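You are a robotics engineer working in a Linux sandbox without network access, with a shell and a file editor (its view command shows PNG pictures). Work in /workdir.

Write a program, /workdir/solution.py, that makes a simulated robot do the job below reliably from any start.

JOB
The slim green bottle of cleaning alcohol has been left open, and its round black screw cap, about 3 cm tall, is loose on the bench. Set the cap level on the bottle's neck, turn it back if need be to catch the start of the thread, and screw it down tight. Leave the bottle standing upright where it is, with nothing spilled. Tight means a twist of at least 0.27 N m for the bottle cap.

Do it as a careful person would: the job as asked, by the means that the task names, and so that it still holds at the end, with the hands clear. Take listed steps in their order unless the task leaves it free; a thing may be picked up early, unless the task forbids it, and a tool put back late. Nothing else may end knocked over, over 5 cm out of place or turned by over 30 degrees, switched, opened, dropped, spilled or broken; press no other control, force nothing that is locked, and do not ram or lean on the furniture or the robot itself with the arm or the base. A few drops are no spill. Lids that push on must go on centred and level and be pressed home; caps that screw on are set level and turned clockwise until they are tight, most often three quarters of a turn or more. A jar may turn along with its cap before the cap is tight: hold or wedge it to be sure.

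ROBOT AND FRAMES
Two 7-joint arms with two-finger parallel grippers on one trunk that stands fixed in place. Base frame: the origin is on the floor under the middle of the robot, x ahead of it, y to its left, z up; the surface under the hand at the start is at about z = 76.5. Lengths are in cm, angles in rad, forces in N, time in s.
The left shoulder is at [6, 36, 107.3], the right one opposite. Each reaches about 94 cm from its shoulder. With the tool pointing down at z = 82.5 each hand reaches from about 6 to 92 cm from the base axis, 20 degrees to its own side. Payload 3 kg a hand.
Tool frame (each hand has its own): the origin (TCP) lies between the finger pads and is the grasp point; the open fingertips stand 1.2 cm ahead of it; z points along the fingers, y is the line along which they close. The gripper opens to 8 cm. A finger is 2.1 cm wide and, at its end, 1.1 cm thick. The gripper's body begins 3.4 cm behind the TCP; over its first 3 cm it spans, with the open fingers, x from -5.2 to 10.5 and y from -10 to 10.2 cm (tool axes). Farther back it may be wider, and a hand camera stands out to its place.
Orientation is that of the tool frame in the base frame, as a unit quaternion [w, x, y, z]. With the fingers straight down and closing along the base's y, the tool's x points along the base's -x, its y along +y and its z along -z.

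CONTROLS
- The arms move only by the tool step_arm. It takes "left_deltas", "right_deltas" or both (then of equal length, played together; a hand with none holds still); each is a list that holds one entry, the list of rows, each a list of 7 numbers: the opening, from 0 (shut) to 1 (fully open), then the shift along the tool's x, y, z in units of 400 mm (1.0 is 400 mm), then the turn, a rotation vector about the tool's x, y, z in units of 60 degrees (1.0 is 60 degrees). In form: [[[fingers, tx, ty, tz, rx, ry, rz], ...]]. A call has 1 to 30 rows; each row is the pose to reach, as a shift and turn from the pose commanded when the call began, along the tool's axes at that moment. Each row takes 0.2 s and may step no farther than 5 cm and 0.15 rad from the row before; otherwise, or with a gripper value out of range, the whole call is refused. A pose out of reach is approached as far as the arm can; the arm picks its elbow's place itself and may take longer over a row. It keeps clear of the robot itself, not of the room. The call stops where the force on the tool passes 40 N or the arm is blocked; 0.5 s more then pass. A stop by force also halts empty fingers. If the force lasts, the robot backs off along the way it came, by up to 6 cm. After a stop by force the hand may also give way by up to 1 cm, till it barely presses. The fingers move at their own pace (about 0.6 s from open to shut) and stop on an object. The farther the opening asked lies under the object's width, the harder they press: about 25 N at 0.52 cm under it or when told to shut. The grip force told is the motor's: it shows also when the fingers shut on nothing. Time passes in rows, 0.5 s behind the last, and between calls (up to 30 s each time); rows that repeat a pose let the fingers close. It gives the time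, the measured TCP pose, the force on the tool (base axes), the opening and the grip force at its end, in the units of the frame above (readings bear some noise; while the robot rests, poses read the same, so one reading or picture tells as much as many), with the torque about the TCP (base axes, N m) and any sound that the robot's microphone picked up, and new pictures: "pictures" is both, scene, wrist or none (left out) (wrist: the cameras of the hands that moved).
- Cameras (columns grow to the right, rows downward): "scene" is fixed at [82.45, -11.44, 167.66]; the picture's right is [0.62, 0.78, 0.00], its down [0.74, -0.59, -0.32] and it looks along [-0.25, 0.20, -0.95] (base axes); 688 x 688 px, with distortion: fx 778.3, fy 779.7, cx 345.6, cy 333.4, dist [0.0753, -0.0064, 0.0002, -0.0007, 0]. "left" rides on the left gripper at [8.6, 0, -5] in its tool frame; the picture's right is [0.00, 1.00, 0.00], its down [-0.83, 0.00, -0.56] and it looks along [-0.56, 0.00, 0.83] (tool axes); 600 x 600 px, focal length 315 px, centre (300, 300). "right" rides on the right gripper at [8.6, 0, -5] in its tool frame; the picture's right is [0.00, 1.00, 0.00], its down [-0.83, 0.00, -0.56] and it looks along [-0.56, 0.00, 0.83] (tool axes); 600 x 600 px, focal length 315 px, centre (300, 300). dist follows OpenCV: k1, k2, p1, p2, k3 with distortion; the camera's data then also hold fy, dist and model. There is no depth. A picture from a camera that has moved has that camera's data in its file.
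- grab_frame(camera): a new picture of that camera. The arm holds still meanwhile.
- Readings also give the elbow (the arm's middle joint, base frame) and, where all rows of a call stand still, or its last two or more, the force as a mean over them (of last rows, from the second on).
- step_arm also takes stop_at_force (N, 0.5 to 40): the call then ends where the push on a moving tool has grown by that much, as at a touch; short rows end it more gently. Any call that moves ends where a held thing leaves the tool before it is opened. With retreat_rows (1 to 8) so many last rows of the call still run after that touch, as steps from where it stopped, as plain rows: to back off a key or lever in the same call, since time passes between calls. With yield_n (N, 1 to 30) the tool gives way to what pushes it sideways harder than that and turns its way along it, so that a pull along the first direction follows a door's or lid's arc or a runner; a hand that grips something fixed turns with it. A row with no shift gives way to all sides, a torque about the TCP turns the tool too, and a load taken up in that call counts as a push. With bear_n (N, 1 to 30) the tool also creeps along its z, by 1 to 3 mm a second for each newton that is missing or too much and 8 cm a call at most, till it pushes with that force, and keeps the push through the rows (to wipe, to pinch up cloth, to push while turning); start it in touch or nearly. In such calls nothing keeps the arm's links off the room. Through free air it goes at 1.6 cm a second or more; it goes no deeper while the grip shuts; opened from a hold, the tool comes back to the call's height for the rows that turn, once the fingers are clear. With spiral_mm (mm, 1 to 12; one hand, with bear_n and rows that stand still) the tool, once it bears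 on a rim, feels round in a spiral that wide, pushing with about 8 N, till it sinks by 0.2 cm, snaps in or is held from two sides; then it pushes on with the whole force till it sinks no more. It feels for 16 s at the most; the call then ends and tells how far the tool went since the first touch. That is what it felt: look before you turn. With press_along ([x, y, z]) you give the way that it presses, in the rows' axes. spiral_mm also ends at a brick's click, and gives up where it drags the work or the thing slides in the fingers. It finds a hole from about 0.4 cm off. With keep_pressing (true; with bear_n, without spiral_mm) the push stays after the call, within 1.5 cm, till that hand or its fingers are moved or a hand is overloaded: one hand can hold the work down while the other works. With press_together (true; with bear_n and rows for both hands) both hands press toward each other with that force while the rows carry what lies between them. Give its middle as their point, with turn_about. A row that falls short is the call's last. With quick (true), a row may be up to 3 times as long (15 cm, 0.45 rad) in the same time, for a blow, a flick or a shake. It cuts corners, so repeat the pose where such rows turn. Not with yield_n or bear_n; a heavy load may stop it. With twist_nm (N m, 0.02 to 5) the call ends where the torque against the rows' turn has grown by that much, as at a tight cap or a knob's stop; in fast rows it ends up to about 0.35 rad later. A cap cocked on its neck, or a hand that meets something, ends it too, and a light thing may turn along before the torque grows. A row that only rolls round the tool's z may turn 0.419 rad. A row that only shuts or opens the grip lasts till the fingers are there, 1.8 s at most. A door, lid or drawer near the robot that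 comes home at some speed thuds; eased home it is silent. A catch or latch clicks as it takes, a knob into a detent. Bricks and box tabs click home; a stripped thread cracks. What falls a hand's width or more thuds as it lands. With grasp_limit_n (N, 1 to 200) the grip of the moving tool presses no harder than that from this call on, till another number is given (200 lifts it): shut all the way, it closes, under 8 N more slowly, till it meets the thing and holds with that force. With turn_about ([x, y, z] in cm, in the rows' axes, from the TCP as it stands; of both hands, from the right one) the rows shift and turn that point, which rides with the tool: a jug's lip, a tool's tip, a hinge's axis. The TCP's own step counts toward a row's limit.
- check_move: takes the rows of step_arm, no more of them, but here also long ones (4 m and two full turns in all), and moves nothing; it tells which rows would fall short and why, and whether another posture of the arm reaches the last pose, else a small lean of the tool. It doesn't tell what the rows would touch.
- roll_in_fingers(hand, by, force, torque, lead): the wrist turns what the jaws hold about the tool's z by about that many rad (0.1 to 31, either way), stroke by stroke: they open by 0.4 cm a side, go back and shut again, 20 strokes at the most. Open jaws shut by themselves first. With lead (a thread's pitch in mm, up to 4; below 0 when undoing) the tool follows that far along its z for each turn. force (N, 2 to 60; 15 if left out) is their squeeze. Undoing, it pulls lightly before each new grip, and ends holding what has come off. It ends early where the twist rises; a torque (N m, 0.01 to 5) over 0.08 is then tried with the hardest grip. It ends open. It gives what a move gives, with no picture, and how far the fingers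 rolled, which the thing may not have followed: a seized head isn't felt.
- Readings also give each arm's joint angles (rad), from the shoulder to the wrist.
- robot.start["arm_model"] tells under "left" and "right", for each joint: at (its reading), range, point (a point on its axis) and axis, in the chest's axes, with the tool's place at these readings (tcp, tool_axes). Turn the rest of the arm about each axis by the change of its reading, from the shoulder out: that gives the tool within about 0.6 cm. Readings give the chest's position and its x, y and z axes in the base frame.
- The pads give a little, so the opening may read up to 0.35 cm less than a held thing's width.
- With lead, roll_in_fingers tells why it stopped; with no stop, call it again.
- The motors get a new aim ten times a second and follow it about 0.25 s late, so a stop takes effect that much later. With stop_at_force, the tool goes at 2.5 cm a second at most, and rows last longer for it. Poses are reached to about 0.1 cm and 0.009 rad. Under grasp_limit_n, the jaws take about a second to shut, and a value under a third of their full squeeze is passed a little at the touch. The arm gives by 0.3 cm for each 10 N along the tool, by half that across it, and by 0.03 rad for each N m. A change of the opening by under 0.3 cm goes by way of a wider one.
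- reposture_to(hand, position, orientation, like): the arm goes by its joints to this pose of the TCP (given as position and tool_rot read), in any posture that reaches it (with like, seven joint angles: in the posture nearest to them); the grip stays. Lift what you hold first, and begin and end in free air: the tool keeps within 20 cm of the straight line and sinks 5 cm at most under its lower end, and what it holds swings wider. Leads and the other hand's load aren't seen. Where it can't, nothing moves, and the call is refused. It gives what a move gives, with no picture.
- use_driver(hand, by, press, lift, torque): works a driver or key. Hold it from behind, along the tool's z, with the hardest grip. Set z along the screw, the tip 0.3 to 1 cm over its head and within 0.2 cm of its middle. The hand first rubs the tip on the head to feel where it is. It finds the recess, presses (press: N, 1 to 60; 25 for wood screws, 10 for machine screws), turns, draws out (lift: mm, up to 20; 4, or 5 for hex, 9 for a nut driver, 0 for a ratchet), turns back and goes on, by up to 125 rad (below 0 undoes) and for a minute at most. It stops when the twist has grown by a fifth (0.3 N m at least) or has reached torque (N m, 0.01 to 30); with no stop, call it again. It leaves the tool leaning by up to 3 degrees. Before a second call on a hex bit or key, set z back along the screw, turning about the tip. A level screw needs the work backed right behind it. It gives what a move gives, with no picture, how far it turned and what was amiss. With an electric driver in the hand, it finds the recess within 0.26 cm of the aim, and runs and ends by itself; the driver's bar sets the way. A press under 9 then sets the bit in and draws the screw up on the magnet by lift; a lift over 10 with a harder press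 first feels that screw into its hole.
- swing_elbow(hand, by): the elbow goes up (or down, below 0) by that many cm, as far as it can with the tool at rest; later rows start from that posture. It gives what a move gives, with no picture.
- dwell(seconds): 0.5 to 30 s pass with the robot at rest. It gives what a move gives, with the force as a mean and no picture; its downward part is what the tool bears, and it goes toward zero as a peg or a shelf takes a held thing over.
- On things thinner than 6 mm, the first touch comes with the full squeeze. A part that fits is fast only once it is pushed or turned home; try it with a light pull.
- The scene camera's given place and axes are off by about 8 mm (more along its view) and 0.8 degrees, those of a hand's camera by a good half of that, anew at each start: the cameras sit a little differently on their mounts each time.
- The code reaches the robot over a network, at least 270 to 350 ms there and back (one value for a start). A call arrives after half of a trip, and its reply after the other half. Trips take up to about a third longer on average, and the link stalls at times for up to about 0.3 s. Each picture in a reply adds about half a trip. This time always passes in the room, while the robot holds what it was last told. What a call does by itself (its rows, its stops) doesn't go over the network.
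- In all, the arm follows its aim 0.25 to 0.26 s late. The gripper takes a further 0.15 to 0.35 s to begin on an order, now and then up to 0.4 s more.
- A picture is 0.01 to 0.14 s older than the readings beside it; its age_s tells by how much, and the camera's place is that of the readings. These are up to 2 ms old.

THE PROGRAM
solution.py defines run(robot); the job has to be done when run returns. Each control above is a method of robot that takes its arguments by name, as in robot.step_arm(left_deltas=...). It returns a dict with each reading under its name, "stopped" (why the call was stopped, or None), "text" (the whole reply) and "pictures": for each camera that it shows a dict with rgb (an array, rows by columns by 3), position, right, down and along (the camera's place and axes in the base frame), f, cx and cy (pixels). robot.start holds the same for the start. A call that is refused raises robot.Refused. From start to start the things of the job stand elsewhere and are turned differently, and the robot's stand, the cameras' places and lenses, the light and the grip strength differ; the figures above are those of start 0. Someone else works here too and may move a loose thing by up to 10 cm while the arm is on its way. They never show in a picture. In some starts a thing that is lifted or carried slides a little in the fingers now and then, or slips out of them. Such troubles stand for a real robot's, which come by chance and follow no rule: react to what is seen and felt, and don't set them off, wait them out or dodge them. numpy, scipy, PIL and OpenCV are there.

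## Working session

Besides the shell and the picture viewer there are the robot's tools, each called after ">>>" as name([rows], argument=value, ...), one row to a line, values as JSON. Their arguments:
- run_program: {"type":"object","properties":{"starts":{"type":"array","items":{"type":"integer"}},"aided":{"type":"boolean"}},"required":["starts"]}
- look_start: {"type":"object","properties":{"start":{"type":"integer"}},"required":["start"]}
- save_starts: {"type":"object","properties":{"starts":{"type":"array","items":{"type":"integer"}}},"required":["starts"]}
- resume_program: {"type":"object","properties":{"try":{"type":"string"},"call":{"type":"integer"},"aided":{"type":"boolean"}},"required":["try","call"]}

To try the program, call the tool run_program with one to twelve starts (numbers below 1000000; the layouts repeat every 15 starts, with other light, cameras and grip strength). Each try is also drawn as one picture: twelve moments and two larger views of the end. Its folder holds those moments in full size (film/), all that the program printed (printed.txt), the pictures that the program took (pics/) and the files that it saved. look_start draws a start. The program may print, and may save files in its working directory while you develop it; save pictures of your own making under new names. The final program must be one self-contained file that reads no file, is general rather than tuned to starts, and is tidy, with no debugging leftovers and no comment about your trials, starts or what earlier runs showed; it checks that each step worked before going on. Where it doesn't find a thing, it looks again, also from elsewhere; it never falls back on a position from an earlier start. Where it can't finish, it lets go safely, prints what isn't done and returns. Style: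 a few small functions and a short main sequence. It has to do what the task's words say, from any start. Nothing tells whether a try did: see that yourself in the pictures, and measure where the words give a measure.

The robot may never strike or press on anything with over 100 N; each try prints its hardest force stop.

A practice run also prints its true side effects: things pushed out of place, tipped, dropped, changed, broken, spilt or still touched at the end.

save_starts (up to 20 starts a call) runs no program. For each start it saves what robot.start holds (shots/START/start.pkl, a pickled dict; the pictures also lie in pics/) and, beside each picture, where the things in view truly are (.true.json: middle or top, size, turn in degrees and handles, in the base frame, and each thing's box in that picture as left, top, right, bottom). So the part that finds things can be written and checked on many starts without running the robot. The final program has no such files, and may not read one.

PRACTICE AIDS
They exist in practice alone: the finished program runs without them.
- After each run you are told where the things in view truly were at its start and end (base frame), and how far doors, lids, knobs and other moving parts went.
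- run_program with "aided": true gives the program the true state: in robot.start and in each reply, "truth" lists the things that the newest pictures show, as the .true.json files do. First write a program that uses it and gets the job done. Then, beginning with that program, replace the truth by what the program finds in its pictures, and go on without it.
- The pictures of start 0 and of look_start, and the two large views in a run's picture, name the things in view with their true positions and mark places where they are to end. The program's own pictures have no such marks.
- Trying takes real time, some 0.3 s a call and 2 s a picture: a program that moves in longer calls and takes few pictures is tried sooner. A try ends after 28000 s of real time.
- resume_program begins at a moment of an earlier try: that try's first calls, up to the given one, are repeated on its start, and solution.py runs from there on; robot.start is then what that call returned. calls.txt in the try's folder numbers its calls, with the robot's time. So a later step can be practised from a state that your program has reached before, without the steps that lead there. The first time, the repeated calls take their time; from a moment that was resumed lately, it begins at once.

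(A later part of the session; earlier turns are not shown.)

View /workdir/v/ends.png

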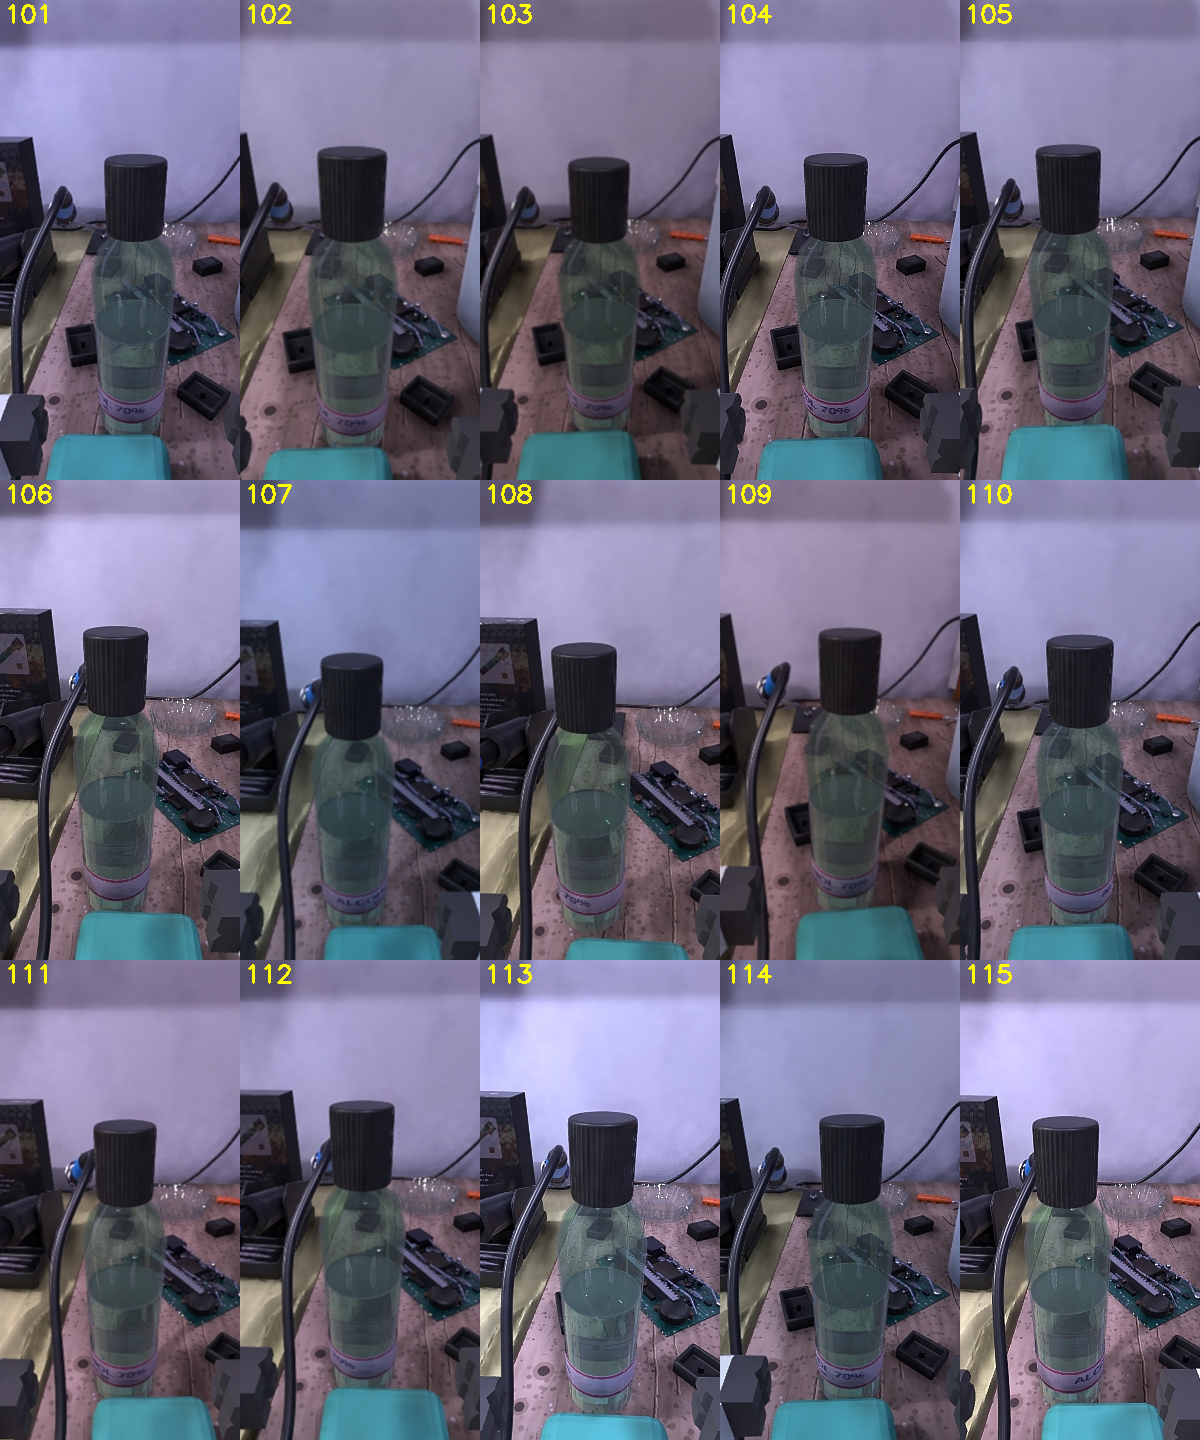

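View /workdir/runs/050_start115/film.png

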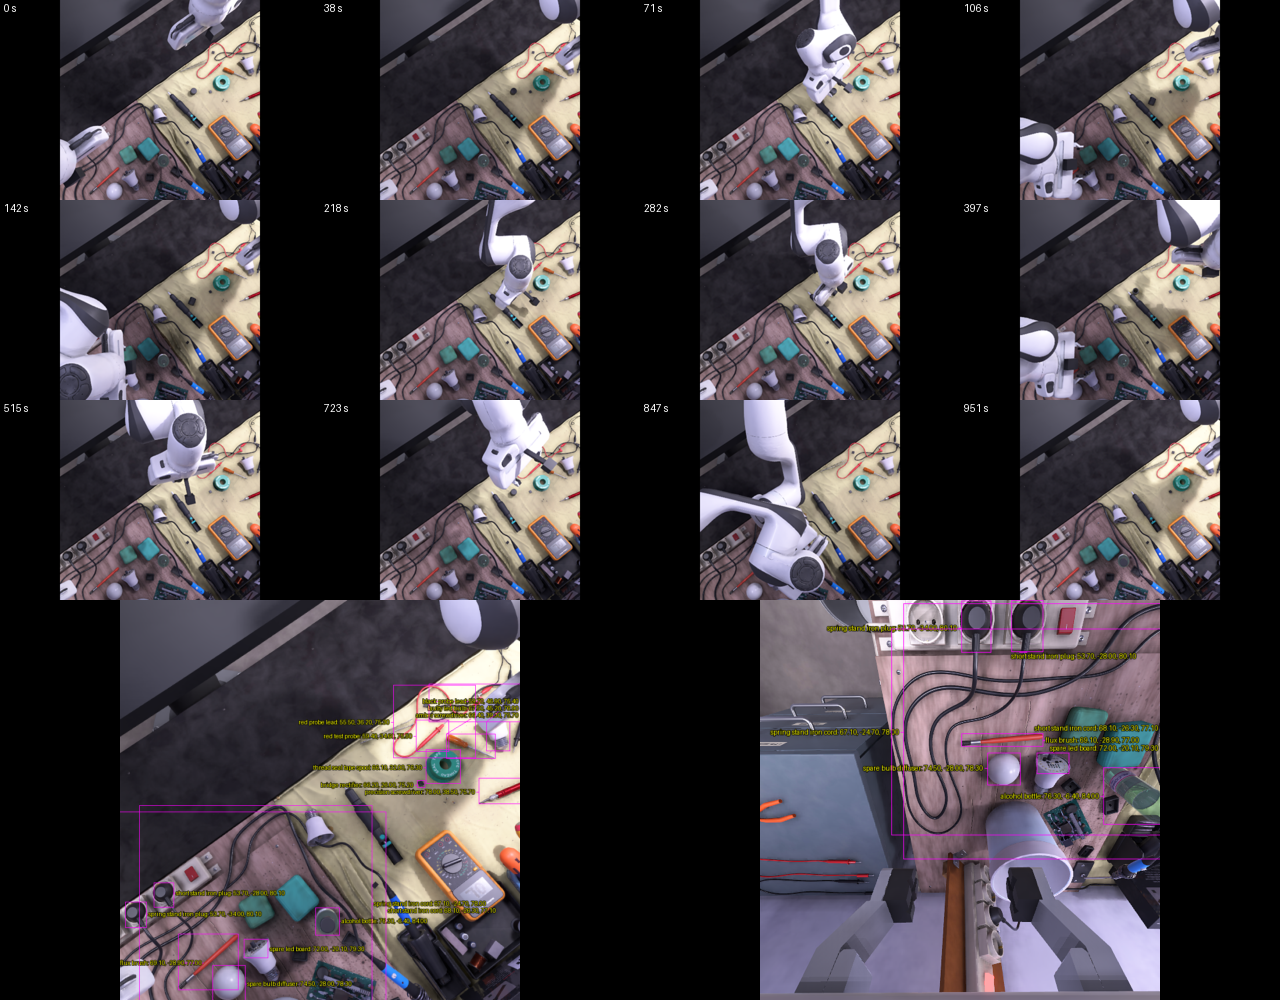

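```bash
cd /workdir; python - <<'E'
import glob, cv2, numpy as np
fs=sorted(glob.glob('runs/050_start115/film/*.png')); t=[]
for f in fs:
    im=cv2.imread(f); s=im.shape[0]/688
    c=cv2.resize(im[int(240*s):int(500*s),int(310*s):int(570*s)],(325,325)); cv2.putText(c,f.split('_')[-1][:-4],(4,22),0,0.8,(0,255,255),2); t.append(c)
cv2.imwrite('v/f115.png',np.vstack([np.hstack(t[i:i+4]) for i in (0,4,8)]))
E
sed -n 72,135p runs/050_start115/calls.txt | sed 's/ s step_arm//; s/ s grab_frame/ LOOK/' | tr '\n' ';'
```

```text
72 153.9;73 156.0;74 156.4 LOOK;75 159.3;76 159.6 LOOK;77 162.5;78 162.9 LOOK;79 165.3;80 165.6 LOOK;81 167.5;82 167.8 LOOK;83 176.7;84 180.8;85 188.6;86 192.8;87 194.3;88 195.8;89 205.5;90 209.6;91 211.8;92 216.1;93 217.6;94 219.2;95 220.8;96 222.3;97 224.7;98 230.0;99 231.2;100 232.5 s reposture_to;101 234.6;102 234.9 LOOK;103 237.8;104 238.2 LOOK;105 241.0;106 241.3 LOOK;107 243.8;108 244.1 LOOK;109 245.9;110 246.3 LOOK;111 254.7;112 256.7;113 264.4;114 264.7 LOOK;115 267.0;116 272.3;117 273.9;118 281.7;119 285.9;120 287.3;121 289.3;122 299.0;123 304.4;124 306.4;125 308.7;126 312.4;127 313.9;128 315.6;129 317.1;130 318.6;131 321.1;132 326.3;133 327.8;134 329.1 s reposture_to;135 331.1;
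```

View /workdir/v/f115.png

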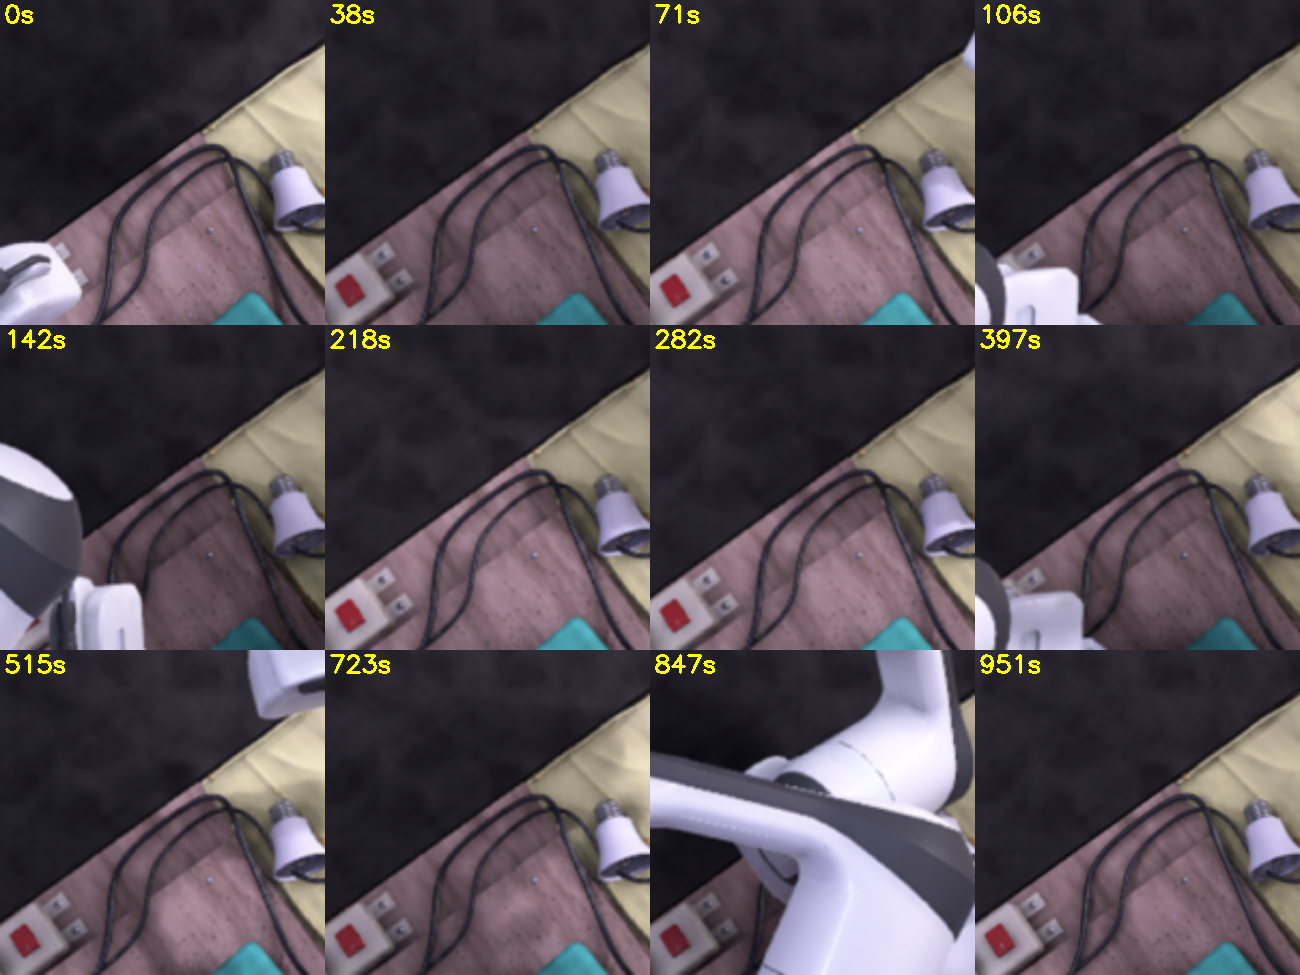

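```bash
cd /workdir; python - <<'E'
import glob, cv2, numpy as np
fs=sorted(glob.glob('runs/050_start115/film/*.png')); t=[]
for f in fs:
    im=cv2.imread(f); s=im.shape[0]/688; o=(im.shape[1]-im.shape[0])//2
    c=cv2.resize(im[int(240*s):int(500*s),o+int(310*s):o+int(570*s)],(325,325)); cv2.putText(c,f.split('_')[-1][:-4],(4,22),0,0.8,(0,255,255),2); t.append(c)
print(im.shape)
cv2.imwrite('v/f115.png',np.vstack([np.hstack(t[i:i+4]) for i in (0,4,8)]))
E
```

```text
(400, 640, 3)
```

View /workdir/v/f115.png

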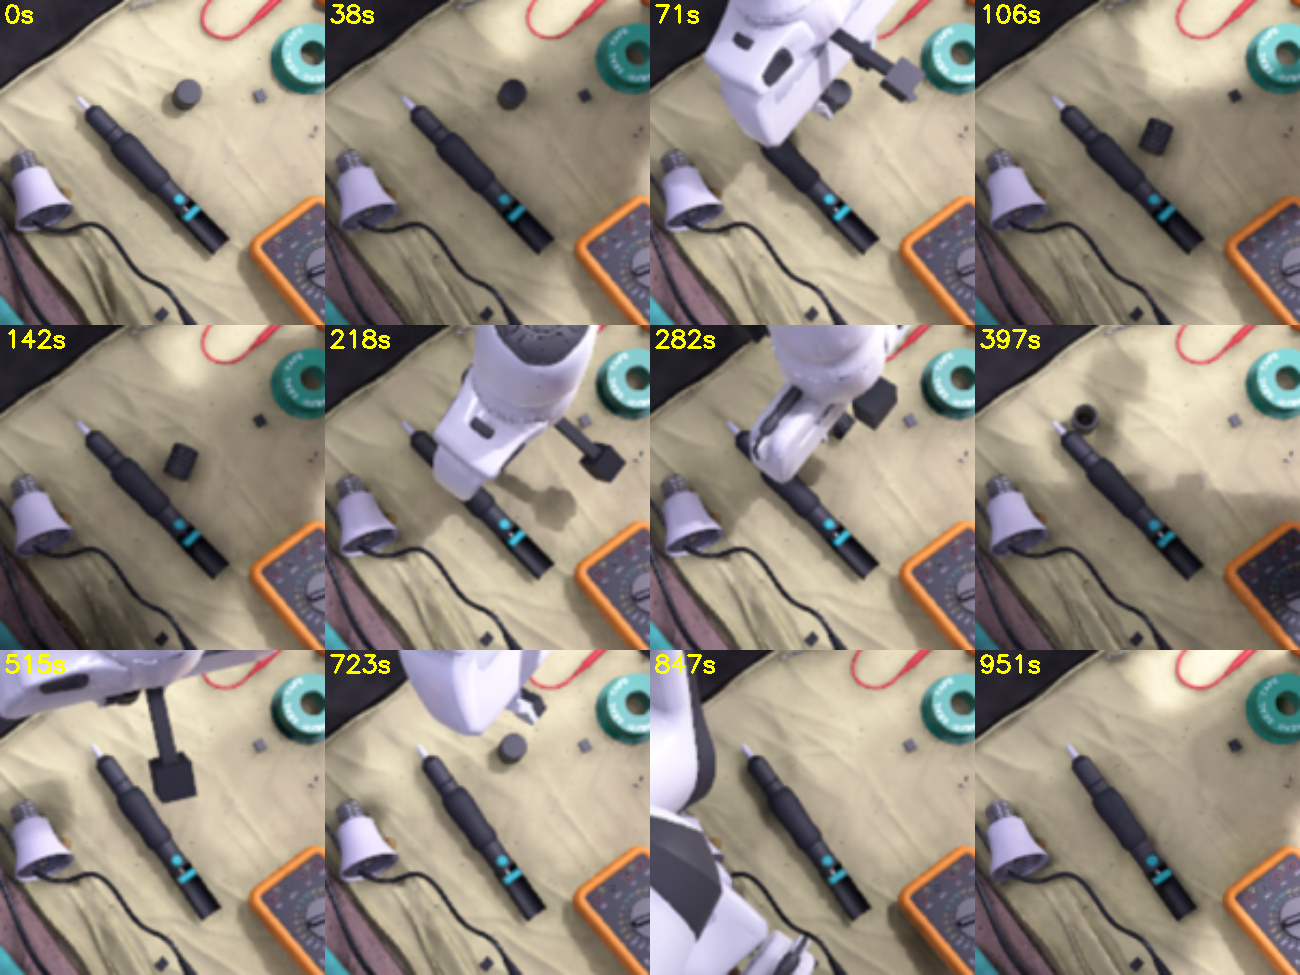

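View /workdir/runs/050_start110/film.png

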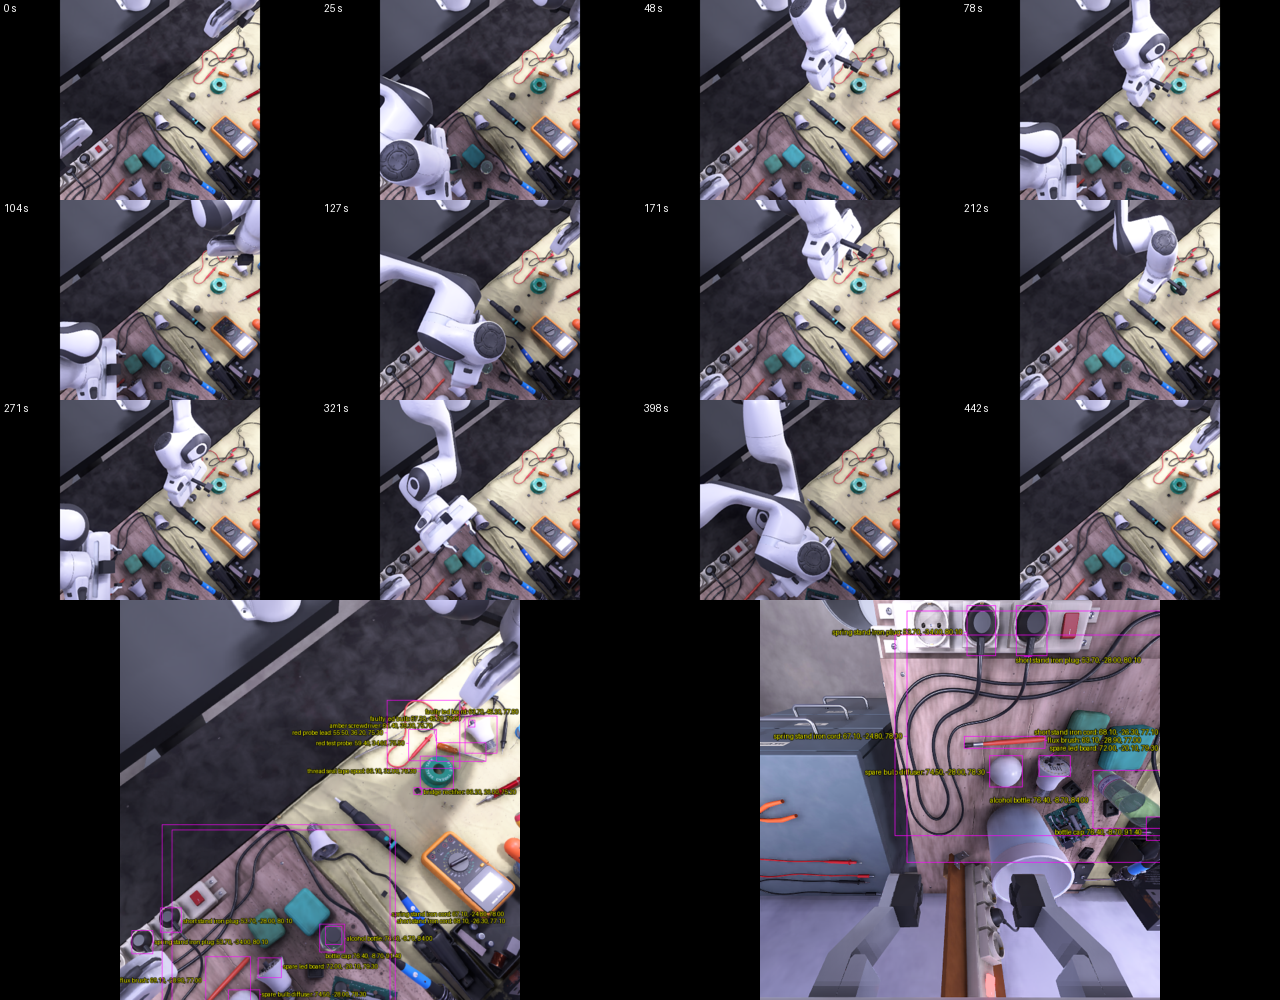

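```bash
cd /workdir; md5sum solution.py runs/043_start101/solution.py runs/050_start115/solution.py; grep -n "open(\|truth\|imwrite\|np.save\|pickle" solution.py; grep -n "print(" solution.py; grep -h "twist of" runs/043_start*/printed.txt runs/050_start*/printed.txt | sort | uniq -c
```

```text
41d46af614f5661265bdff8a40f65982  solution.py
41d46af614f5661265bdff8a40f65982  runs/043_start101/solution.py
41d46af614f5661265bdff8a40f65982  runs/050_start115/solution.py
259:def is_open(view, middle, axis):
449:    return -axis if is_open(view, middle, axis) else axis
660:    print(f"The cap is on and tight, with a twist of {twist:.2f} N m.")
670:            print(f"Trouble: {trouble}.")
673:    print("Not done: the cap is not screwed on tight.")
      4 The cap is on and tight, with a twist of 0.38 N m.
      3 The cap is on and tight, with a twist of 0.39 N m.
      3 The cap is on and tight, with a twist of 0.40 N m.
      1 The cap is on and tight, with a twist of 0.41 N m.
      2 The cap is on and tight, with a twist of 0.42 N m.
      1 The cap is on and tight, with a twist of 0.43 N m.
      1 The cap is on and tight, with a twist of 0.44 N m.
```

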